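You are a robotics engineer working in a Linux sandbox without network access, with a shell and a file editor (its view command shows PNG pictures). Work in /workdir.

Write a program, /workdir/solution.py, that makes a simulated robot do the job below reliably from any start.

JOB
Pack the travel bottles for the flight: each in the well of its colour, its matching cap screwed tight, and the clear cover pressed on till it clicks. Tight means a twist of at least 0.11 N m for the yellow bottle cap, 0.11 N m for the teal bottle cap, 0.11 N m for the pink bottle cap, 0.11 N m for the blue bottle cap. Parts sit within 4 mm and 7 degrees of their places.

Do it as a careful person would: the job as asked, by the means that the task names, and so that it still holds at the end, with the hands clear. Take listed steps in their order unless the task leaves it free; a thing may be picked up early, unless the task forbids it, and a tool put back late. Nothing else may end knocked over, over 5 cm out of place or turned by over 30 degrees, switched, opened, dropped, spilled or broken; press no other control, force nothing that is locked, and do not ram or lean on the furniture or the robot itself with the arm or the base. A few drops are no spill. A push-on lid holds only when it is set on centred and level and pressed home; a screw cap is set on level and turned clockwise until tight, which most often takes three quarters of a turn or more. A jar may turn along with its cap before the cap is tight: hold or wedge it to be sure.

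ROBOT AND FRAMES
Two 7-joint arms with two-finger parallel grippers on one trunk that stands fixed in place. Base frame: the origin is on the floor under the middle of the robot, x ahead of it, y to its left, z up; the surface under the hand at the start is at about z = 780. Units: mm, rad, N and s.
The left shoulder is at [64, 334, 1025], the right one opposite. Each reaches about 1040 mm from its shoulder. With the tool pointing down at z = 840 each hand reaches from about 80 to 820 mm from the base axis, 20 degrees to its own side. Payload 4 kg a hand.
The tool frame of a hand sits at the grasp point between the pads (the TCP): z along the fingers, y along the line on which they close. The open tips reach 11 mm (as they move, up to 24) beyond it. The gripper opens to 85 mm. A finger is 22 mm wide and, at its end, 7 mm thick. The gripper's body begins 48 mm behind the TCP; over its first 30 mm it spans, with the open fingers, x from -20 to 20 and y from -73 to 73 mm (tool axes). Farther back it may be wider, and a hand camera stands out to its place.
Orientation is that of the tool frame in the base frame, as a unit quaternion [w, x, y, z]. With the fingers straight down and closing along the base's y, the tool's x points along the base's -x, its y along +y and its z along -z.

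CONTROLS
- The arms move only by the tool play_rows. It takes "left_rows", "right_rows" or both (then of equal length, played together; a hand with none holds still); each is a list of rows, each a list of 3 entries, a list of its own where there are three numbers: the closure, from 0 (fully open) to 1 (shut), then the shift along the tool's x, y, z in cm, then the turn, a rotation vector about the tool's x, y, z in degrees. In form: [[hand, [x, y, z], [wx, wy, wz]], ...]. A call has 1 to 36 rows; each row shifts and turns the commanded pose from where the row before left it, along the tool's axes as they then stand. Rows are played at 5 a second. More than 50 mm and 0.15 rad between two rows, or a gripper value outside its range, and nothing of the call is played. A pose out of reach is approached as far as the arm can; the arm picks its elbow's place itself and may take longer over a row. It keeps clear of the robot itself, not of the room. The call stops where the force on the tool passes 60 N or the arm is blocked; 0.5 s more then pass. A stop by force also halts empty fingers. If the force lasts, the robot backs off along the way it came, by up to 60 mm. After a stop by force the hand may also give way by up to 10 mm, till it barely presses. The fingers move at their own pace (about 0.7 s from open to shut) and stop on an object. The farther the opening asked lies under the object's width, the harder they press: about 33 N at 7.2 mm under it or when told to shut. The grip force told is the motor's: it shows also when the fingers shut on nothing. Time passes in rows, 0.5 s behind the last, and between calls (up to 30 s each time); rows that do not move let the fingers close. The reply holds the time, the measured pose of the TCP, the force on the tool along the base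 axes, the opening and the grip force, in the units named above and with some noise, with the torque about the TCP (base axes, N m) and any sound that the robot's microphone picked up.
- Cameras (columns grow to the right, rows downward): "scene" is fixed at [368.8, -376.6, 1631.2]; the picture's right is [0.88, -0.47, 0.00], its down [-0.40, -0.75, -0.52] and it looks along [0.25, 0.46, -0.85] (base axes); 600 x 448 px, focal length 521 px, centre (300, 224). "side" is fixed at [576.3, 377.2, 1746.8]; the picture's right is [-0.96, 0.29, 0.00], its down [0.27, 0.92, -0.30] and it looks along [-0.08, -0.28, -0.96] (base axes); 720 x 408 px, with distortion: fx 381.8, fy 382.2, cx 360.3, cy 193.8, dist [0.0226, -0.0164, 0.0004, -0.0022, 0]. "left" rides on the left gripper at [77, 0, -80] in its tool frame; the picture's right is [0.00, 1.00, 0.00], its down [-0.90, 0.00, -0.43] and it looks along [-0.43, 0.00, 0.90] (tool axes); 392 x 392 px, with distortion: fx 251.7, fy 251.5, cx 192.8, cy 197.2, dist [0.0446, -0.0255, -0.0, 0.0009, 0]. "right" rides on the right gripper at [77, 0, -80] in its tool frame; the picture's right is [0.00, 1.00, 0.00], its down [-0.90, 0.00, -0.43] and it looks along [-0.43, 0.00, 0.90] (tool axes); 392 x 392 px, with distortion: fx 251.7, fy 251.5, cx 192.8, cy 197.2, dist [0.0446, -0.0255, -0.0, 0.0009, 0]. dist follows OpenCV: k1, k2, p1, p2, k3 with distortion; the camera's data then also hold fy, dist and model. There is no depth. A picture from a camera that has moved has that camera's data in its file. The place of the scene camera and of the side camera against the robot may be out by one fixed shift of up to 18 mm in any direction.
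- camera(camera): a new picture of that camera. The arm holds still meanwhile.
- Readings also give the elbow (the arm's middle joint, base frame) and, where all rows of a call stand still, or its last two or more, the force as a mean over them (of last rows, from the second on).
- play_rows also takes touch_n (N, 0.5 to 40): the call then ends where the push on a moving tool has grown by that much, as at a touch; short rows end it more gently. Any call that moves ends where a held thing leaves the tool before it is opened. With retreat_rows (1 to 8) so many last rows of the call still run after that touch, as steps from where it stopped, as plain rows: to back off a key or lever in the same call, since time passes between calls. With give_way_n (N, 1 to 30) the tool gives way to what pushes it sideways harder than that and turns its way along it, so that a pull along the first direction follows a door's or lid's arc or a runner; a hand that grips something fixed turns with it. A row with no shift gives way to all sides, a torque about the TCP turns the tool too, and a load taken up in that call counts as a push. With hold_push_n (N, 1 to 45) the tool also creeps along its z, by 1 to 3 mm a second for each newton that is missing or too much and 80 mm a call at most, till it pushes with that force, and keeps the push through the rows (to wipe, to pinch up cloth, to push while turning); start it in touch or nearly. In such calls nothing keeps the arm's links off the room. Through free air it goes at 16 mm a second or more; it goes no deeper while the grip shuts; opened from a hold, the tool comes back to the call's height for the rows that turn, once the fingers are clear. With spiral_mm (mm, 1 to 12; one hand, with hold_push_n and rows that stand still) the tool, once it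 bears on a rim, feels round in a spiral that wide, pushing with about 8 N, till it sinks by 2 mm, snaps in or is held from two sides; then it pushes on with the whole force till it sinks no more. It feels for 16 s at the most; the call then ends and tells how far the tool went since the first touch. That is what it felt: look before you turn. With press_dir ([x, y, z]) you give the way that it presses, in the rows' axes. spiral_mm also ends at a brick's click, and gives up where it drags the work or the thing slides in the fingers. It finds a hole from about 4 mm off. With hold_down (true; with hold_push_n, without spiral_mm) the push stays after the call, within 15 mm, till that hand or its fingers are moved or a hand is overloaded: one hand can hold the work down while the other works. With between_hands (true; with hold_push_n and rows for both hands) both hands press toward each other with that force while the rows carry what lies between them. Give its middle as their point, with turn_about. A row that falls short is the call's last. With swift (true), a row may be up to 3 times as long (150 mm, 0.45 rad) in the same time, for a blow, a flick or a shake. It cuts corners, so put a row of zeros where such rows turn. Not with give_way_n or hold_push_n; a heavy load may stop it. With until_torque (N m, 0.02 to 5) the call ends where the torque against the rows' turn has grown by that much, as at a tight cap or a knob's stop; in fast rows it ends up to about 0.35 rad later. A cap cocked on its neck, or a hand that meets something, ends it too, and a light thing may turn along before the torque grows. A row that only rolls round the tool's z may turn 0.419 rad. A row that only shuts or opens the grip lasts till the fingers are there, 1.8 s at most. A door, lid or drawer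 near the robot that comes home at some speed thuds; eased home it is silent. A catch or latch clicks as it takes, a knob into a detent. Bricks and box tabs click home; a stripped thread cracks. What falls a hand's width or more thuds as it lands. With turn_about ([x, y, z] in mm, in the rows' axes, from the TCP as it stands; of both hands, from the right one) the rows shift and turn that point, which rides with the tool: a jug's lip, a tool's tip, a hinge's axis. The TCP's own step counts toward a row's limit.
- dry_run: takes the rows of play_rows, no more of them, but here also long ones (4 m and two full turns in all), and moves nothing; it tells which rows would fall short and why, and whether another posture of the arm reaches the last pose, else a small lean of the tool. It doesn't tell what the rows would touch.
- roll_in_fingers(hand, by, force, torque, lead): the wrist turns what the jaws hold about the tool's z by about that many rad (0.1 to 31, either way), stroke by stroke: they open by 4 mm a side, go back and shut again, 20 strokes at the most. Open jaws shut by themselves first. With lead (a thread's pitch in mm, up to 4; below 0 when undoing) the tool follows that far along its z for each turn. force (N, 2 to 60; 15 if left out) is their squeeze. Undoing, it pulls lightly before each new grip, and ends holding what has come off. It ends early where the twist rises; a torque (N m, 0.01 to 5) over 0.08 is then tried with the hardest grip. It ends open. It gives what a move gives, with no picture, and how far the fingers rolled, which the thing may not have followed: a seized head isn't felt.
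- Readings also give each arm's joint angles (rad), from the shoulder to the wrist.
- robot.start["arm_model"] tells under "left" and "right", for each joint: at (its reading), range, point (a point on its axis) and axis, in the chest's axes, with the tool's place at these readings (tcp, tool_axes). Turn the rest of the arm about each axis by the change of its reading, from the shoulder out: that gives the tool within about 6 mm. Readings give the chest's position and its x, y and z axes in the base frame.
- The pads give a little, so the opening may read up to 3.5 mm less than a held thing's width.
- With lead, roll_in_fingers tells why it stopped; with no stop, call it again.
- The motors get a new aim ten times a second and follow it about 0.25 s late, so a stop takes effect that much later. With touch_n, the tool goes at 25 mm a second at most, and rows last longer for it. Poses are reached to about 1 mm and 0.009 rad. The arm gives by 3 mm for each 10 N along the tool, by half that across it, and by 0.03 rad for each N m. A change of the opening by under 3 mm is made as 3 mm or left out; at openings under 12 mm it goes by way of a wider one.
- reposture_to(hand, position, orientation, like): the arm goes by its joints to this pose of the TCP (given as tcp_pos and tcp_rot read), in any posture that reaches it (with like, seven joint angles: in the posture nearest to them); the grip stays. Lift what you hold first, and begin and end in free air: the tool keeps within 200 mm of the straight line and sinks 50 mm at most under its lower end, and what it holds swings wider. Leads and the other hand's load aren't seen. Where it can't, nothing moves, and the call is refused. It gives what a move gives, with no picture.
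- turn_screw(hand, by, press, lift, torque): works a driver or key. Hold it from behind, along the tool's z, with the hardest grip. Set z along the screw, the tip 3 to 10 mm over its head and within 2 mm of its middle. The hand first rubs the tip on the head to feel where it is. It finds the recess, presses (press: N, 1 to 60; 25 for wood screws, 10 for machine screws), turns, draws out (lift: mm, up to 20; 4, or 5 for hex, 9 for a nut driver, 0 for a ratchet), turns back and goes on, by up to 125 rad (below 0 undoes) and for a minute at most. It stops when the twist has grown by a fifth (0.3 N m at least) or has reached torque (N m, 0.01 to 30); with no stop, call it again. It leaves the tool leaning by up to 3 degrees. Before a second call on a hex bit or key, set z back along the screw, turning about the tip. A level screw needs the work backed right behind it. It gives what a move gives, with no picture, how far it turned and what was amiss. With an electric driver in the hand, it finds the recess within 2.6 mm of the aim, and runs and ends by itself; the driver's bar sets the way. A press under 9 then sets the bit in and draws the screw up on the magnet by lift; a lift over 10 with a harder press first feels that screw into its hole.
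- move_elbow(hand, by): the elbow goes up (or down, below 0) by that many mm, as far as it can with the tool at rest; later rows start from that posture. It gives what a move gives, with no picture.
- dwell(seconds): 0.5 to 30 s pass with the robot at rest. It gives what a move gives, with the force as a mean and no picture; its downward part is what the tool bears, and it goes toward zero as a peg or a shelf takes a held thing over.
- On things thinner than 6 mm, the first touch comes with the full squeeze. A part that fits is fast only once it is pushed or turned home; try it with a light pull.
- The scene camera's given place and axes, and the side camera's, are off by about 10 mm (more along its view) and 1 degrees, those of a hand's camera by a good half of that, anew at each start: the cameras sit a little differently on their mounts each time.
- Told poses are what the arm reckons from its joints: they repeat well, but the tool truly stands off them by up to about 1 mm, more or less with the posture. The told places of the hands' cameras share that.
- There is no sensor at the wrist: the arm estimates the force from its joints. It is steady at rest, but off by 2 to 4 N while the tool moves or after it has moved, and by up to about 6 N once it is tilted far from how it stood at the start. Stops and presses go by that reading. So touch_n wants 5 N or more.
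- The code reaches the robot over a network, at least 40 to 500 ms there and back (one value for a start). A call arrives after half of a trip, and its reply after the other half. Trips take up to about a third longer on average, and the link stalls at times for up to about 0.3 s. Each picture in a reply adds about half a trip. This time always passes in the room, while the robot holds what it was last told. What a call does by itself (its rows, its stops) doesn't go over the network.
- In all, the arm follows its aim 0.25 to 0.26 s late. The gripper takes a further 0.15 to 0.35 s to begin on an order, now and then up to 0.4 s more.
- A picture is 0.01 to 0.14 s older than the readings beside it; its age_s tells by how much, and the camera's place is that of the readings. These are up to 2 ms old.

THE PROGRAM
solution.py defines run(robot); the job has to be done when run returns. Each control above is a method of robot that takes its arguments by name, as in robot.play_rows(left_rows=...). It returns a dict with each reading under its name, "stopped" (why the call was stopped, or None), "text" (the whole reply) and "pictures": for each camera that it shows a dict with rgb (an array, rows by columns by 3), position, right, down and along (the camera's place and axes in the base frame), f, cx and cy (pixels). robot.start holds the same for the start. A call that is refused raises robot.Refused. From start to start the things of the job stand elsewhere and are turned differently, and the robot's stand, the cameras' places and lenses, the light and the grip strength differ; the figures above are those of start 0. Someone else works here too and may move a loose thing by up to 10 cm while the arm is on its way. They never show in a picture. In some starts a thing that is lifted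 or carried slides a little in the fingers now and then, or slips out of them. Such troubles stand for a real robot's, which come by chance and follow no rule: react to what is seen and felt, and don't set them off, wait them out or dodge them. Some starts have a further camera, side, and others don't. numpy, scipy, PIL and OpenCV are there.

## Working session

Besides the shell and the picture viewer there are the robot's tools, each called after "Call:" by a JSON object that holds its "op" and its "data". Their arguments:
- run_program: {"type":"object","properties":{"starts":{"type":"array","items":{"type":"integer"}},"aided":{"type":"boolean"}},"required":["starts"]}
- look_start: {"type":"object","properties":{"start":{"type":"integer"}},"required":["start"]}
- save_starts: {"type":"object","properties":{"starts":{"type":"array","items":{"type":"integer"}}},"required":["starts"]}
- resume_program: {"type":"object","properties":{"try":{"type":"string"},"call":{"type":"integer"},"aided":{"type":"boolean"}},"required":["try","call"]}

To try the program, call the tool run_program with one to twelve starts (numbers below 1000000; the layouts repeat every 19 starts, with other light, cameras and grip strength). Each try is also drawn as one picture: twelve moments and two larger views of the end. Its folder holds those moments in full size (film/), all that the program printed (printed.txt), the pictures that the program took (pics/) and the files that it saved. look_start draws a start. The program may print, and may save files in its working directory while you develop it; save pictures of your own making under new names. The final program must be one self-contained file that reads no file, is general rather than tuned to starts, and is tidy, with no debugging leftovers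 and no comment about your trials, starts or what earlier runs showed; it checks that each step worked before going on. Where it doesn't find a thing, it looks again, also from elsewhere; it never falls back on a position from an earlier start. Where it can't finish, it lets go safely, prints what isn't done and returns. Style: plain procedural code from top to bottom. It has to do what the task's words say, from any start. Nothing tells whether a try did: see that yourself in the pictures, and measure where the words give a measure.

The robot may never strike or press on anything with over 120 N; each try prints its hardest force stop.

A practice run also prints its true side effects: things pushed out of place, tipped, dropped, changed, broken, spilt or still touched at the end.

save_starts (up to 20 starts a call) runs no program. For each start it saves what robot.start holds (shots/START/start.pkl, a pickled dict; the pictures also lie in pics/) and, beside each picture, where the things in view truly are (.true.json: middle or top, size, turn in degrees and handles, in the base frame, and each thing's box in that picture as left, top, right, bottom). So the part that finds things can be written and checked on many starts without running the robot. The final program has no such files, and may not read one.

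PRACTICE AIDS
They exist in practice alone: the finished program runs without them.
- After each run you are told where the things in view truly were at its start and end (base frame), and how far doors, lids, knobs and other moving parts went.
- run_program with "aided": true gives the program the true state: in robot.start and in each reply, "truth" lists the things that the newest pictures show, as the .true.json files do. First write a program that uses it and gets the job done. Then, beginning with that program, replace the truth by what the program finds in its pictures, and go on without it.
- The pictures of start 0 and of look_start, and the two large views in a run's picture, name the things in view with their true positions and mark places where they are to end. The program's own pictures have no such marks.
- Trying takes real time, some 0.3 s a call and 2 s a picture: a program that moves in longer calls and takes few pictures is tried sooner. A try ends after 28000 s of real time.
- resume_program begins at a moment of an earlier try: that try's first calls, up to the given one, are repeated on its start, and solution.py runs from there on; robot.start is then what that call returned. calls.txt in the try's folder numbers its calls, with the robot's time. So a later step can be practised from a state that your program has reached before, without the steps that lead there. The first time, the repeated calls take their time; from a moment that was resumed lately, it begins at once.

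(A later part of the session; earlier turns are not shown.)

```bash
cd /workdir; wc -l src/*; cat src/a_head.py src/b_vision.py
```

```text
  129 src/a_head.py
  252 src/b_vision.py
    5 src/build.sh
  309 src/c_motion.py
  359 src/d_task.py
    9 src/ed.py
   87 src/z_debug.py
 1150 total
"""Pack the travel bottles: bottles into their wells, caps screwed tight, cover clicked on.

Lengths are mm and angles degrees. A pose is a 4 x 4 matrix in the base frame; the frame of a
thing sits in the middle of its box, z up.
"""
from collections import defaultdict
from contextlib import suppress
from itertools import product
from types import SimpleNamespace

import cv2
import numpy as np
from numpy.linalg import inv, norm
from scipy.spatial.transform import Rotation


class Trouble(Exception):
    """A step did not work out."""


# ---------------------------------------------------------------- geometry

def rigid(shift=(0, 0, 0), turn=(0, 0, 0)):
    """Pose from a shift and a rotation vector."""
    pose = np.eye(4)
    pose[:3, :3] = cv2.Rodrigues(np.radians(np.array(turn, float)))[0]
    pose[:3, 3] = shift
    return pose


def posed(place, yaw=0, tip=0):
    """Pose of a thing that is turned by yaw and tipped toward its own x."""
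    return rigid(place, (0, 0, yaw)) @ rigid(turn=(0, tip, 0))


def apply(pose, points):
    return np.asarray(points) @ pose[:3, :3].T + pose[:3, 3]


def raised(pose, by):
    return rigid((0, 0, by)) @ pose


def angle_between(a, b):
    return np.degrees(np.arccos(np.clip(np.dot(a, b) / (norm(a) * norm(b)), -1, 1)))


def tilt(pose):
    return angle_between(pose[:3, 2], (0, 0, 1))


def heading(vector):
    return np.degrees(np.arctan2(vector[1], vector[0]))


def rings(*levels, x=0):
    """Corner points of rounded rectangles, each given as (length, width, radius, z)."""
    arc = np.radians(np.add.outer([0, 90, 180, 270], np.linspace(0, 90, 9))).ravel()
    side = np.repeat([[1, 1], [-1, 1], [-1, -1], [1, -1]], 9, axis=0)
    return np.vstack([np.c_[side[:, 0] * (length / 2 - radius) + radius * np.cos(arc) + x,
                            side[:, 1] * (width / 2 - radius) + radius * np.sin(arc),
                            np.full(len(arc), z)] for length, width, radius, z in levels])


def discs(diameter, *heights):
    return rings(*[(diameter, diameter, diameter / 2, z) for z in heights])


# ---------------------------------------------------------------- the things

WELLS = {'yellow': -84, 'teal': -28, 'pink': 28, 'blue': 84}    # along the caddy's x
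SIZE = {'caddy': (244, 70, 32), 'cover': (240, 68, 127), 'bottle': (36, 36, 90), 'cap': (29, 29, 20)}
BOARD_THICKNESS = 9
BOTTLE_BODY = rings((29, 29, 2, -45), (36, 36, 4, -42), (36, 36, 4, 21), (20.5, 20.5, 4, 29.5))
BOTTLE_NECK = np.vstack([discs(16.7, 29.5, 42), discs(15.5, 45)])
CAP_BODY = discs(28.9, -10, 9.7)
CADDY_PLATE = rings((244, 70, 1, -16), (244, 70, 1, -8))
COVER_HANDLE = rings((60, 14, 5, 36.5), (56, 12, 5, 63.5))
SOLIDS = {'bottle': [BOTTLE_BODY, BOTTLE_NECK], 'cap': [CAP_BODY],
          'caddy': [rings((244, 70, 1, -16), (232, 58, 1, 16))],
          'cover': [rings((240, 68, 8, -63.5), (240, 68, 8, 36.5)), COVER_HANDLE]}

# Per colour: its hue in the opponent plane, the hue's relative spread, and the saturations over
# which a pixel comes to count as a pale bottle and as a vivid cap or well.
SHADES = {'yellow': (80, .11, (.05, .17), (.40, .80)), 'teal': (212, .40, (.03, .18), (.25, .60)),
          'pink': (-12, .40, (.01, .11), (.17, .36)), 'blue': (249, .17, (.11, .23), (.28, .55))}
OPPONENT = np.float32([[1, -1, 0], [1, 1, -2]] / np.sqrt([[2], [6]]))
FELT_TINT = np.float32([-.025, -.09])


def kind_of(name):
    return name.split()[-1]


def colour_of(name):
    return name.split()[0]


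def seat(name):
    """Where a thing belongs, in the caddy's frame; a cap as it lies on the neck before it is turned."""
    return rigid((WELLS.get(colour_of(name), 0), 0, {'bottle': 37, 'cap': 81.5, 'cover': 55.5}[kind_of(name)]))


def outlines_of(name):
    """Convex parts whose outlines show a thing: (points, map, sign of the step inward or 0 for any edge)."""
    colour, kind = colour_of(name), kind_of(name)
    if name == 'held bottle':
        return [(BOTTLE_BODY, 'light', 0), (BOTTLE_NECK, 'light', 0)]
    if kind == 'bottle':
        return [(BOTTLE_BODY, name, 1), (BOTTLE_NECK, name, 1)]
    if kind == 'cap':
        return [(CAP_BODY, name, 1)]
    if kind == 'mouth':
        return [(discs(3.6, 45), 'light', -1)]
    if kind == 'bore':
        return [(discs(19, -10), 'shade', -1)]
    if kind == 'cover':
        return [(rings((240, 68, 7, 33.5), (240, 68, 7, 36)), 'light', 1),
                (rings((240.5, 68.5, 7, -63.5), (240.5, 68.5, 7, -56)), 'light', 1), (COVER_HANDLE, 'light', 1)]
    return [(rings(level, x=x), colour + ' rim', sign) for colour, x in WELLS.items()
            for level, sign in (((48, 48, 7, 16), 1), ((38.4, 38.4, 4, 13.6), -1))]


def creases_of(name):
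    """Edges within a thing's outline. They show or not, as the light falls, and only aid the fit."""
    return {'bottle': outlines_of('mouth'), 'cap': [(discs(28.8, 9.7), 'shade', 0)],
            'caddy': [(CADDY_PLATE, 'light', 1)]}.get(kind_of(name), [])


# ---------------------------------------------------------------- pictures

def ramp(value, zero, one):
    return np.clip((value - zero) / (one - zero), 0, 1)


def colour_cast(pictures):
    """A camera's tint, taken from the commonest greyish colour that it sees: the felt."""
    small = np.vstack([cv2.resize(p['rgb'], (49, 49), interpolation=cv2.INTER_AREA) for p in pictures])
    logs = np.log(small.reshape(-1, 3) + 6.)
    tints, felt = logs @ OPPONENT.T, FELT_TINT
    for spread in (.15, .1, .1, .06, .06, .04, .04):
        weight = np.exp(-.5 * ((tints - felt) ** 2).sum(1) / spread ** 2) * (logs.mean(1) > 3.7) + 1e-9
        felt = weight @ tints / weight.sum()
    return np.float32(felt - FELT_TINT)


def colour_maps(rgb, cast):
    """Maps in which each kind of outline shows as a step of about 1."""
    smooth = cv2.GaussianBlur(np.float32(rgb), (0, 0), .7)
    logs = np.log(smooth + 6) - cast @ OPPONENT
    tint = logs @ OPPONENT.T
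    maps = {'light': 1.5 * logs.min(2), 'shade': 1.5 * logs.max(2), 'tint': tint}
    for colour, (hue, spread, pale, vivid) in SHADES.items():
        along, across = np.float32(rigid(turn=(0, 0, hue))[:2, :2].T)
        saturation = tint @ along
        match = ramp(abs(tint @ across) / (.012 + spread * abs(saturation)), 1.5, .6)
        maps[colour + ' cap'] = match * ramp(saturation, *vivid)
        maps[colour + ' rim'] = match * ramp(saturation, pale[1], vivid[1]) * smooth.max(2) / np.median(smooth)
        tinted = match * ramp(saturation, *pale) * ramp(smooth.max(2), 25, 50) * ramp(smooth[..., 0], 255, 248)
        maps[colour + ' bottle'] = tinted * (1 - maps[colour + ' cap']) + .5 * maps['light']
        maps[colour] = cv2.medianBlur(tinted * (1 - cv2.dilate(maps[colour + ' cap'], None, iterations=2)), 5)
    return maps


def camera_pose(picture):
    pose = rigid(picture['position'])
    pose[:3, :3] = Rotation.from_matrix(np.c_[picture['right'], picture['down'], picture['along']]).as_matrix()
    return pose


def pixels(view, pose, points):
    """Where the points of a thing at this pose show in a view."""
    seen = apply(view['from_base'] @ pose, points)
    flat = seen[..., :2] / np.maximum(seen[..., 2:], 5)
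    r2 = np.minimum((flat ** 2).sum(-1, keepdims=True), 1.5)
    k1, k2, p1, p2 = view.get('dist', np.zeros(5))[:4]
    flat = flat * (1 + k1 * r2 + k2 * r2 ** 2 + 2 * (flat @ [p2, p1])[..., None]) + r2 * [p2, p1]
    return flat * [view['f'], view.get('fy', view['f'])] + [view['cx'], view['cy']]


def point_at(view, pixel, z):
    """The point at height z that shows at a pixel."""
    lens = np.array([[view['f'], 0, view['cx']], [0, view.get('fy', view['f']), view['cy']], [0, 0, 1]])
    flat = cv2.undistortPoints(np.float64([[pixel]]), lens, np.float64(view.get('dist', np.zeros(5))))
    eye = inv(view['from_base'])
    ray = eye[:3, :3] @ np.append(flat, 1)
    return eye[:3, 3] + ray * (z - eye[2, 3]) / min(ray[2], -.05)


def sample(image, at):
    return cv2.remap(image, np.float32(at), None, cv2.INTER_LINEAR, borderMode=cv2.BORDER_REPLICATE)


def silhouette(view, pose, solids, grown=0):
    mask = np.zeros(view['rgb'].shape[:2], np.uint8)
    for solid in solids:
        cv2.fillConvexPoly(mask, cv2.convexHull(np.int32(pixels(view, pose, solid).round())), 1)
    return cv2.dilate(mask, None, iterations=grown)


def seated(caddy, names):
    return {name: caddy @ seat(name) for name in names}


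def behind(view, things):
    """The view with the given things counted among what hides the sight."""
    masks = [silhouette(view, pose, SOLIDS[kind_of(name)], 3) for name, pose in things.items()]
    return dict(view, hidden=np.max(masks + [view['hidden']], axis=0))


def traces(view, pose, parts, most=200):
    """Per part, samples along its outline: (points, pixels, outward normals, which are in sight)."""
    corners = [np.float32(pixels(view, pose, points)) for points, _, _ in parts]
    for (points, _, _), at in zip(parts, corners):
        seen = apply(view['from_base'] @ pose, points)
        first = cv2.convexHull(np.float32(seen[:, :2] / np.maximum(seen[:, 2:], 5)), returnPoints=False).ravel()
        second = np.roll(first, -1)
        side = at[second] - at[first]
        length = norm(side, axis=1) + 1e-6
        ends = np.cumsum(length)
        stops = np.linspace(0, ends[-1], int(np.clip(ends[-1] / 2.5, 16, most)), endpoint=False)
        k = np.searchsorted(ends, stops + 1e-3).clip(0, len(ends) - 1)
        share = ((ends[k] - stops) / length[k])[:, None]
        on = points[first[k]] * share + points[second[k]] * (1 - share)
        where = pixels(view, pose, on)
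        visible = sample(view['hidden'], where[None])[0] == 0
        if np.ptp(points[:, 2]) == 0:
            visible &= inv(view['from_base'] @ pose)[2, 3] > points[0, 2]
        if points is BOTTLE_BODY or points is BOTTLE_NECK:
            other = cv2.convexHull(corners[points is BOTTLE_BODY])
            visible &= [cv2.pointPolygonTest(other, tuple(pixel), True) < -1 for pixel in where]
        yield on, where, (side[:, ::-1] * [1, -1] / length[:, None])[k], visible


def likeness(view, name, pose, shifts=np.zeros((1, 2))):
    """How much of a thing's outline shows (up to 1), for each shift of it in the picture."""
    parts, total, count = outlines_of(name), np.zeros(len(shifts)), 1e-6
    for (_, key, sign), (_, at, out, visible) in zip(parts, traces(view, pose, parts, 44)):
        count += visible.sum() + .25 * sample(view['hidden'], at[None]).sum()
        if visible.any():
            at, out, image = at[visible] + shifts[:, None], 2.5 * out[visible], view['maps'][key]
            total += np.tanh(4 * sign * (sample(image, at - out) - sample(image, at + out))).sum(1)
    return total / count


def edges_near(view, pose, parts, reach):
    """The nearest fitting edge across each outline sample: rows of point, normal, offset, weight."""
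    found, steps = [np.zeros((0, 7))], np.arange(-2 * reach - 1, 2 * reach + 1.1, .5)
    middles = steps[2:-2]
    for (_, key, sign), (on, at, out, visible) in zip(parts, traces(view, pose, parts)):
        across = at[:, None] + steps[:, None] * out[:, None]
        profile, colours = sample(view['maps'][key], across), np.float32(sample(view['rgb'], across))
        change = norm(colours[:, :-4] - colours[:, 4:], axis=2)
        fall = np.maximum(sign * (profile[:, :-4] - profile[:, 4:]), 0)
        fall = fall if sign else change / (colours[:, 2:-2].mean(2) + 10)
        best = (fall * np.exp(-.5 * (middles / reach) ** 2)).argmax(1)
        peak = change ** 4 * (abs(middles - middles[best, None]) < 2.1) + 1e-6
        offset = (at * out).sum(1) + peak @ middles / peak.sum(1)
        found.append(np.c_[on, out, offset, ramp(fall[np.arange(len(at)), best], .05, .35)][visible])
    return np.vstack(found)


def fit(views, name, poses_for, spread, reach=4, guide=None):
    """Fit a thing's edges. poses_for(x) gives its pose for each view; x is expected within spread."""
    parts, x, stiffness = outlines_of(name) + creases_of(name), np.zeros(len(spread)), np.float64(spread) ** -2
    for reach in np.geomspace(reach, 1.3, 7):
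        edges = [edges_near(view, pose, parts, reach) for view, pose in zip(views, guide or poses_for(x))]

        def misses(x):
            return np.concatenate([(pixels(view, pose, e[:, :3]) * e[:, 3:5]).sum(1) - e[:, 5]
                                   for view, pose, e in zip(views, poses_for(x), edges)])

        miss, trust = misses(x), .5 * np.concatenate([e[:, 6] for e in edges])
        slope = np.array([(misses(x + nudge) - miss) / .01 for nudge in .01 * np.eye(len(x))])
        weight = trust / reach ** 2
        for _ in range(6):
            step = -np.linalg.solve(slope * weight @ slope.T + np.diag(stiffness), slope * weight @ miss + stiffness * x)
            weight = trust / (1 + ((miss + step @ slope) / (.4 * reach)) ** 2)
        x, guide = x + step, None
    return x, 2 * weight.sum() / (len(weight) + 1)


def refined(views, name, pose, spread, frame=None, reach=4):
    """The pose fitted to the views; spread bounds its shift and turn along the axes of frame."""
    frame = rigid(pose[:3, 3]) if frame is None else frame
    local = inv(frame) @ pose

    def poses_for(x):
        return [frame @ rigid(x[:3], x[3:]) @ local] * len(views)

    x, agreement = fit(views, name, poses_for, spread, reach)
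    return agreement, poses_for(x)[0]


def slid(view, name, pose, reach):
    """(likeness, pose) after the best level shift of a thing by up to reach."""
    distance = norm((view['from_base'] @ pose)[:3, 3])
    steps = np.arange(0, min(reach * view['f'] / distance, 60), 2.)
    shifts = np.array(list(product(np.r_[steps, -steps[1:]], repeat=2)))
    scores = likeness(view, name, pose, shifts)
    middle = np.vstack([points for points, _, _ in outlines_of(name)]).mean(0)
    place = apply(pose, middle)
    target = point_at(view, pixels(view, pose, middle) + shifts[scores.argmax()], place[2])
    return scores.max(), rigid(target - place) @ pose


def followed(view, name, pose, reach, spread, contents=()):
    """The exact pose of a thing that should be within reach of the given one."""
    pose = slid(view, name, pose, reach)[1]
    pose = refined([behind(view, seated(pose, contents))], name, pose, spread, reach=3)[1]
    if likeness(view, name, pose)[0] < (.3 if contents else .4):
        raise Trouble(f'the {name} does not show where it should')
    return pose


def spots(view, image, size, z, count):
    """Points at height z where an image has its strongest blobs of about this size."""
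    sigma = .3 * size * view['f'] / (inv(view['from_base'])[2, 3] - z)
    blobs = (cv2.GaussianBlur(image, (0, 0), sigma) - cv2.GaussianBlur(image, (0, 0), 2.5 * sigma)) * (1 - view['hidden'])
    rows, columns = np.nonzero((blobs == cv2.dilate(blobs, np.ones((15, 15)))) & (blobs > .04))
    return [point_at(view, (columns[k], rows[k]), z) for k in np.argsort(-blobs[rows, columns])[:count]]


def guesses(view, name, level):
    """Ways in which a thing may rest where the view shows its colour: (pose, reach of the search)."""
    kind, maps = kind_of(name), view['maps']
    if kind == 'caddy':
        return [(posed(at, yaw) @ rigid((-WELLS['pink'], 0, -16)), 24)
                for at in spots(view, maps['pink rim'], 60, level + 32, 3) for yaw in range(0, 360, 4)]
    if kind == 'cover':
        white = maps['light'] - 4 * norm(maps['tint'] - FELT_TINT / 2, axis=2)
        handles = spots(view, np.maximum(white, np.percentile(white, 65)), 24, level + 118, 6)
        return [(posed(at, yaw) @ rigid((0, 0, -55)), 22) for at in handles for yaw in range(0, 180, 3)]
    level -= BOARD_THICKNESS / 2
    if kind == 'cap':
        ways = [(0, 0)] + list(product(range(0, 360, 45), (24, 90)))
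        return [(posed(at, *way), 8) for at in spots(view, maps[name], 30, level + 12, 3) for way in ways]
    pale = maps[colour_of(name)] * (1 - maps[colour_of(name) + ' cap'])
    return ([(posed(at, yaw), 25) for at in spots(view, pale, 40, level + 50, 4) for yaw in range(0, 90, 15)]
            + [(posed(at, yaw, 90), 40) for at in spots(view, pale, 40, level + 18, 4) for yaw in range(0, 360, 12)])


FREEDOM = {'caddy': (20, 20, 3, .01, .01, 5), 'cover': (20, 20, 3, .5, .5, 5),
           'bottle': (20, 20, 4, 1, 1, 15), 'cap': (20, 20, 4, .3, .3, 15)}


def credit(view, name, pose):
    """Up to 1, as a thing at this pose would be in sight and has its own colour there."""
    kind, colour, maps = kind_of(name), colour_of(name), view['maps']
    rim = np.vstack([at for _, at, _, _ in traces(view, pose, outlines_of(name))])
    in_sight = ramp(sample(view['hidden'], rim[None]).mean(), .6, .15)
    inside = silhouette(view, pose, SOLIDS[kind]) > view['hidden']
    if colour not in WELLS or not inside.any():
        return in_sight
    if kind == 'cap':
        return in_sight * ramp(maps[name][inside].mean(), .2, .5)
    around = silhouette(view, pose, SOLIDS[kind], 8) > silhouette(view, pose, SOLIDS[kind], 2)
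    own = maps[colour][inside].mean()
    rival = max([maps[other][inside].mean() for other in WELLS if other != colour])
    brighter = ramp(maps['light'][inside] - np.median(maps['light'][around]), 0, .4)
    filled = np.maximum(maps[colour][inside], brighter).mean() - maps[colour][around].mean() / 2
    return in_sight * ramp(own - rival, 0, .1) * ramp(filled, .3, .7)


def best_pose(view, name, candidates, contents=()):
    """(score, pose) of the best of several guesses, each slid and the leading ones fitted."""
    ranked = sorted((slid(view, name, *guess) for guess in candidates), key=lambda result: -result[0])
    ranked = [(score, pose) for score, pose in ranked[:40] if score > .3 and credit(view, name, pose) > .3]
    results = [(0, None)]
    for _, pose in ranked[:3] + [result for result in ranked[3:13] if result[0] > ranked[0][0] - .08]:
        agreement, pose = refined([behind(view, seated(pose, contents))], name, pose, FREEDOM[kind_of(name)])
        results.append((credit(view, name, pose) * (agreement + likeness(view, name, pose)[0]) / 2, pose))
    return max(results, key=lambda result: result[0])


def right_way_up(view, cap, before):
    """A cap's pose, turned over if its bore shows on top. On its side, it faces as it did before."""
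    return max((cap, cap @ rigid(turn=(180, 0, 0))),
               key=lambda pose: 4 * likeness(view, 'bore', pose)[0] + pose[2, 2] + .3 * pose[:3, 2] @ before[:3, 2])
```

```bash
cd /workdir; cat src/c_motion.py
```

```text
# ---------------------------------------------------------------- the arms

SIDES = {'left': 1, 'right': -1}
UPPER_ARM, FOREARM, WRIST_TO_TCP = 421, 314, 309.5
REACH = np.array([265, 722])            # of the wrist from the shoulder
HAND_CAMERA = np.array([77, 0, -80])    # in the tool frame
POINTING_DOWN = rigid(turn=(180, 0, 0))
FULLY_OPEN = 85


def tool_pose(place, yaw=0, lean=0):
    """Tool pointing down, its camera toward yaw, its tip leaning that way by lean."""
    return posed(place, yaw, -lean) @ POINTING_DOWN


def order(job, control, **arguments):
    """Call one of the robot's controls and keep its readings."""
    try:
        reply = getattr(job.robot, control)(**arguments)
    except job.robot.Refused as refusal:
        raise Trouble(f'{control} was refused: {refusal}')
    job.readings.update(reply)
    return reply


def tool(job):
    pose = rigid(job.readings[job.hand + '_tcp_pos'])
    pose[:3, :3] = Rotation.from_quat(np.roll(job.readings[job.hand + '_tcp_rot'], -1)).as_matrix()
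    return pose


def shoulder(job, hand):
    return np.add(job.readings['chest position'], (60, 330 * SIDES[hand], 0))


def nearest_hand(job, place):
    return min(SIDES, key=lambda hand: norm(shoulder(job, hand) - place) - 60 * (hand == job.hand))


def wrist(job, hand, pose):
    """The wrist as seen from the shoulder."""
    return apply(pose, (0, 0, -WRIST_TO_TCP)) - shoulder(job, hand)


def in_reach(job, hand, pose):
    return REACH[0] < norm(wrist(job, hand, pose)) < REACH[1]


def wrist_bend(job, hand, pose):
    """The angle between the forearm and the tool, with the elbow up."""
    arm = wrist(job, hand, pose)
    cosine = (FOREARM ** 2 + arm @ arm - UPPER_ARM ** 2) / (2 * FOREARM * norm(arm))
    slope = angle_between(arm, (0, 0, 1)) + np.degrees(np.arccos(np.clip(cosine, -1, 1)))
    return angle_between(posed((0, 0, 0), heading(arm), slope)[:3, 2], pose[:3, 2])


def leaned_into_reach(job, pose):
    """The pose, with the tool leaned about its TCP as little as its reach takes."""
    away = pose[:3, 3] - shoulder(job, job.hand)
    cosines = (away @ away + WRIST_TO_TCP ** 2 - REACH ** 2) / (2 * norm(away) * WRIST_TO_TCP)
    angle = angle_between(pose[:3, 2], away)
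    excess = angle - np.clip(angle, *np.degrees(np.arccos(cosines.clip(-1, 1))))
    axis = np.cross(pose[:3, 2], away) @ pose[:3, :3]
    return pose @ rigid(turn=excess * axis / norm(axis))


def coordinates(job, hand, pose):
    """Place and yaw, pitch and roll of a tool pose, the yaw on the wrist's side of its end stop."""
    yaw, pitch, roll = Rotation.from_matrix((pose @ POINTING_DOWN)[:3, :3]).as_euler('ZYX', degrees=True)
    ahead = heading(wrist(job, hand, pose))
    return np.r_[pose[:3, 3], ahead + (yaw - ahead + 180) % 360 - 180, pitch, roll]


def way(job, start, end, step=42, turn=7.5):
    """Reachable tool poses from start on to end, each at most a row from the one before."""
    first, last = coordinates(job, job.hand, start), coordinates(job, job.hand, end)
    fewest = int(max(norm((last - first)[:3]) / step, norm((last - first)[3:]) / turn)) + 1
    for count in range(fewest, 4 * fewest + 4):
        poses = [leaned_into_reach(job, posed(at[:3], at[3], at[4]) @ rigid(turn=(180 + at[5], 0, 0)))
                 for at in np.linspace(first, last, count + 1)[1:]]
        if all(norm(row(a, b, 0)[2]) < turn + .5 for a, b in zip([start] + poses, poses)):
            break
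    return poses


def row(start, end, width):
    change = inv(start) @ end
    return [1 - width / FULLY_OPEN, (change[:3, 3] / 10).tolist(),
            Rotation.from_matrix(change[:3, :3]).as_rotvec(degrees=True).tolist()]


def rows_through(job, stops, rest=0, step=42):
    """The rows that lead the working hand through these poses, as arguments for one call each."""
    poses = [tool(job)]
    for start, end in zip(poses + list(stops), stops):
        poses += way(job, start, end, step)
    poses += poses[-1:] * rest
    rows = [row(a, b, job.width[job.hand]) for a, b in zip(poses, poses[1:])]
    return [{job.hand + '_rows': rows[first:first + 36]} for first in range(0, len(rows), 36)]


def move(job, *stops, width=None, rest=0, step=42, **watch):
    """Take the working hand through these poses. A stop that was not watched for is trouble."""
    job.width[job.hand] = width or job.width[job.hand]
    for rows in rows_through(job, stops, rest, step):
        reply = order(job, 'play_rows', **rows, **watch)
        if reply['stopped'] and not (watch and 'asked' in reply['stopped']):
            raise Trouble(reply['stopped'])
        if reply['stopped']:
            return reply
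    if stops and 'out of reach' in reply['text'] and norm((tool(job) - stops[-1])[:3, 3]) > 3:
        raise Trouble('the arm fell short of its aim')
    return reply


def pressed(job, pose, depth):
    """The aim that presses straight down from a pose: the arm gives way upward and a little outward."""
    outward = (pose[:3, 3] - shoulder(job, job.hand)) * (1, 1, 0)
    return rigid(-.2 * depth * outward / norm(outward)) @ raised(pose, -depth)


def hand_balls(width):
    """The gripper with its camera and wrist as balls in the tool frame: rows of x, y, z, radius."""
    finger = [(x, width / 2 + 5, z, 7) for x in (-5, 5) for z in (12, 0, -12)]
    finger += [(0, width / 2 + 8, -30, 14), (0, width / 8 + 41, -62, 22)]
    body = [(0, 0, -95, 42), (0, 0, -140, 45), (0, 0, -190, 50), (0, 0, -250, 55), (80, 0, -92, 30), (55, 0, -115, 25)]
    return np.vstack([finger, np.multiply(finger, (1, -1, 1, 1)), body])


def clearance(job, pose, balls, apart_from):
    """The least gap between balls that ride on a pose and the known things."""
    centres, gaps = apply(pose, balls[:, :3]), [np.inf]
    for name, at in {**job.things, **seated(job.things.get('caddy'), job.inside)}.items():
        if name != apart_from:
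            local = (centres - at[:3, 3]) @ at[:3, :3]
            gaps += [(norm(local - local.clip(solid.min(0), solid.max(0)), axis=1) - balls[:, 3]).min()
                     for solid in SOLIDS[kind_of(name)]]
    return min(gaps)


def route(job, goal):
    """Stops that lead up, across and down to a pose; with a load, no higher than it takes to clear all."""
    start, balls = tool(job), hand_balls(job.width[job.hand])
    lowest = max(start[2, 3], goal[2, 3], job.level + (0 if job.load else 160))
    if job.load:
        box = list(product(*[np.linspace(-size / 2, size / 2, size // 25 + 2) for size in SIZE[kind_of(job.load)]]))
        balls = np.vstack([balls, np.c_[apply(job.grip, box), np.zeros(len(box))]])
    for height in np.arange(lowest, max(lowest, job.level + 280) + 1, 10):
        over = [raised(pose, height - pose[2, 3]) for pose in (start, goal)]
        if all(clearance(job, pose, balls, job.load) > 14 for pose in way(job, *over, step=20)):
            break
    return over + [goal]


def travel(job, goal, width=None):
    """Go to a pose over the top of things, by way of a fresh posture where this one will not do."""
    for _ in range(2):
        trials = (order(job, 'dry_run', **rows) for rows in rows_through(job, route(job, goal))[:1])
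        if wound_up(job) or any('would fall short' in trial['text'] for trial in trials):
            reposture(job)
        *over, goal = route(job, goal)
        if width and width != job.width[job.hand]:
            move(job, over.pop(0))
        move(job, *over, goal, width=width, rest=1)
        if not wound_up(job):
            break


def wound_up(job):
    """Whether the shoulder or the wrist has swung round toward the end of its range."""
    return any(np.abs(job.readings[job.hand + '_joint angles'][0:5:2]) > (1.7, 1.7, 2.2))


def parking(job):
    return tool_pose(shoulder(job, job.hand) + (430, 150 * SIDES[job.hand], 75))


def reposture(job):
    """Rise, and park by the joints, with the elbow up and the wrist in mid range."""
    pose, (x, y, z, yaw, _, _) = parking(job), coordinates(job, job.hand, tool(job))
    with suppress(Trouble):
        move(job, tool_pose((x, y, max(z, pose[2, 3])), yaw))
    order(job, 'reposture_to', hand=job.hand, position=pose[:3, 3].tolist(), like=[0, .3, 0, 1.3, 0, 1.5, 0],
          orientation=np.roll(Rotation.from_matrix(pose[:3, :3]).as_quat(), 1).tolist())


def use(job, hand):
    """Make this the working hand; the other one waits at its side."""
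    if hand != job.hand:
        travel(job, parking(job), FULLY_OPEN)
    job.hand = hand


# ---------------------------------------------------------------- looking

SEEN = .5   # the score from which a thing counts as found


def look(job):
    """A view from the working hand: its picture, maps and camera, and what its fingers hide."""
    picture = order(job, 'camera', camera=job.hand)['pictures'][job.hand]
    if job.hand not in job.cast:
        job.cast[job.hand] = colour_cast([picture, job.robot.start['pictures'].get(job.hand, picture)])
    view = mounted(job, dict(picture, hand=job.hand, maps=colour_maps(picture['rgb'], job.cast[job.hand])))
    half, back = job.readings[job.hand + '_opening'] / 2, 9 if job.load else -11
    fingers = [np.array(list(product((back, front), (side * half, side * (half + thick)), along)))
               for side in (-1, 1)
               for front, thick, along in ((11, 12, (-18, 21 - half ** 2 / 180)), (14, 40, (-50, -16)))]
    border = np.pad(np.zeros(np.subtract(picture['rgb'].shape[:2], 6), np.uint8), 3, constant_values=1)
    return dict(view, hidden=silhouette(view, tool(job), fingers, 3) | border)


def mounted(job, view):
    return dict(view, from_base=inv(camera_pose(view) @ job.mount[view['hand']]))


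def look_at(job, point, distance, yaw=0, lean=17):
    """Look at a point, which shows just clear of the fingers; the default lean looks straight down."""
    travel(job, tool_pose(point, yaw, lean) @ rigid(-HAND_CAMERA - distance * np.array([-.29, 0, .957])), FULLY_OPEN)
    return look(job)


def locate(job, view, name, candidates):
    """Note where the view shows a thing, if it does."""
    score, pose = best_pose(view, name, candidates, job.inside * (name == 'caddy'))
    if score > SEEN:
        job.things[name] = right_way_up(view, pose, job.things[name]) if kind_of(name) == 'cap' else pose
    return score > SEEN


def survey(job):
    """Look over the whole table."""
    job.overview = []
    for hand in sorted(SIDES, key=lambda hand: hand != job.hand):
        use(job, hand)
        for x, y in (680, 70), (470, 70), (470, 340), (680, 320):
            job.overview.append(look_at(job, (x + job.aside, (y + job.aside) * SIDES[hand], job.level), 410))
    job.aside = 60 - job.aside


def search_overview(job, name):
    """Note where the last survey shows a thing best, if it does."""
    views = [mounted(job, view) for view in job.overview]
    score, pose = max((best_pose(view, name, guesses(view, name, job.level)) for view in views),
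                      key=lambda result: result[0])
    if score > SEEN:
        job.things[name] = pose
    return score > SEEN


def calibrate(job, hand):
    """Find how the hand's camera sits on its mount, from views of the caddy from several sides."""
    use(job, hand)
    views, sightings, side = [], [], SIDES[hand]
    for short, *sight in ((-40, 310, 0, 17), (0, 240, -75 * side, 15), (0, 250, 50 * side, 5), (0, 270, 0, 38),
                          (130, 290, 0, 17), (0, 220, 0, 5)):
        views.append(look_at(job, job.things['caddy'][:3, 3] - (short, 0, 0), *sight))
        rough = slid(views[-1], 'caddy', job.things['caddy'], 45)[1]
        sightings.append(refined(views[-1:], 'caddy', rough, (20, 20, 20, 1, 1, 5), reach=6)[1])

    def mount(x):
        return job.mount[hand] @ rigid(x[:3], x[3:6])

    def caddy(x):
        return job.things['caddy'] @ posed(x[6:9], x[9])

    def apparent(x):
        return [inv(view['from_base']) @ inv(camera_pose(view) @ mount(x)) @ caddy(x) for view in views]

    x, _ = fit(views, 'caddy', apparent, (10, 10, 15, 1, 1, 1, 30, 30, 30, 5), guide=sightings)
    if min(likeness(view, 'caddy', pose)[0] for view, pose in zip(views, apparent(x))) < .65:
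        raise Trouble(f'the views of the {hand} camera disagree')
    job.mount[hand], job.things['caddy'] = mount(x), caddy(x)
    job.level = job.things['caddy'][2, 3] - SIZE['caddy'][2] / 2
    return True


def home(job, name):
    return job.things['caddy'] @ seat(name)


def is_home(job, name):
    off = inv(home(job, name)) @ job.things[name]
    return norm(off[:2, 3]) < 4.5 and -9 < off[2, 3] < 4 and tilt(off) < 7


def sighted(job, name, place):
    """Look straight down on a place; note where the thing is, if it shows."""
    use(job, nearest_hand(job, place))
    view = look_at(job, (place[0], place[1], job.level), 340 if name == 'cover' else 275)
    seats = [colour + ' bottle' for colour in WELLS] if kind_of(name) == 'bottle' else [name] * (name != 'caddy')
    candidates = [(job.things[name], 15)] + [(home(job, seat), 6) for seat in seats]
    return locate(job, view, name, candidates + guesses(view, name, job.level))


def find(job, name):
    """Get a fresh pose of a thing: from over its last place, else from around, else by a survey."""
    places = [job.things[name][:3, 3] + (x, y, 0) for x, y in ((0, 0), (-100, 0), (0, 120), (0, -120), (70, 0))
              if name in job.things]
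    place = next((place for place in places if sighted(job, name, place)), None)
    if place is None:
        survey(job)
        if not search_overview(job, name):
            raise Trouble(f'the {name} is not to be seen')
    if place is None or norm((job.things[name][:3, 3] - place)[:2]) > 25:
        if not sighted(job, name, job.things[name][:3, 3]):
            raise Trouble(f'the {name} is not to be seen from close by')
```

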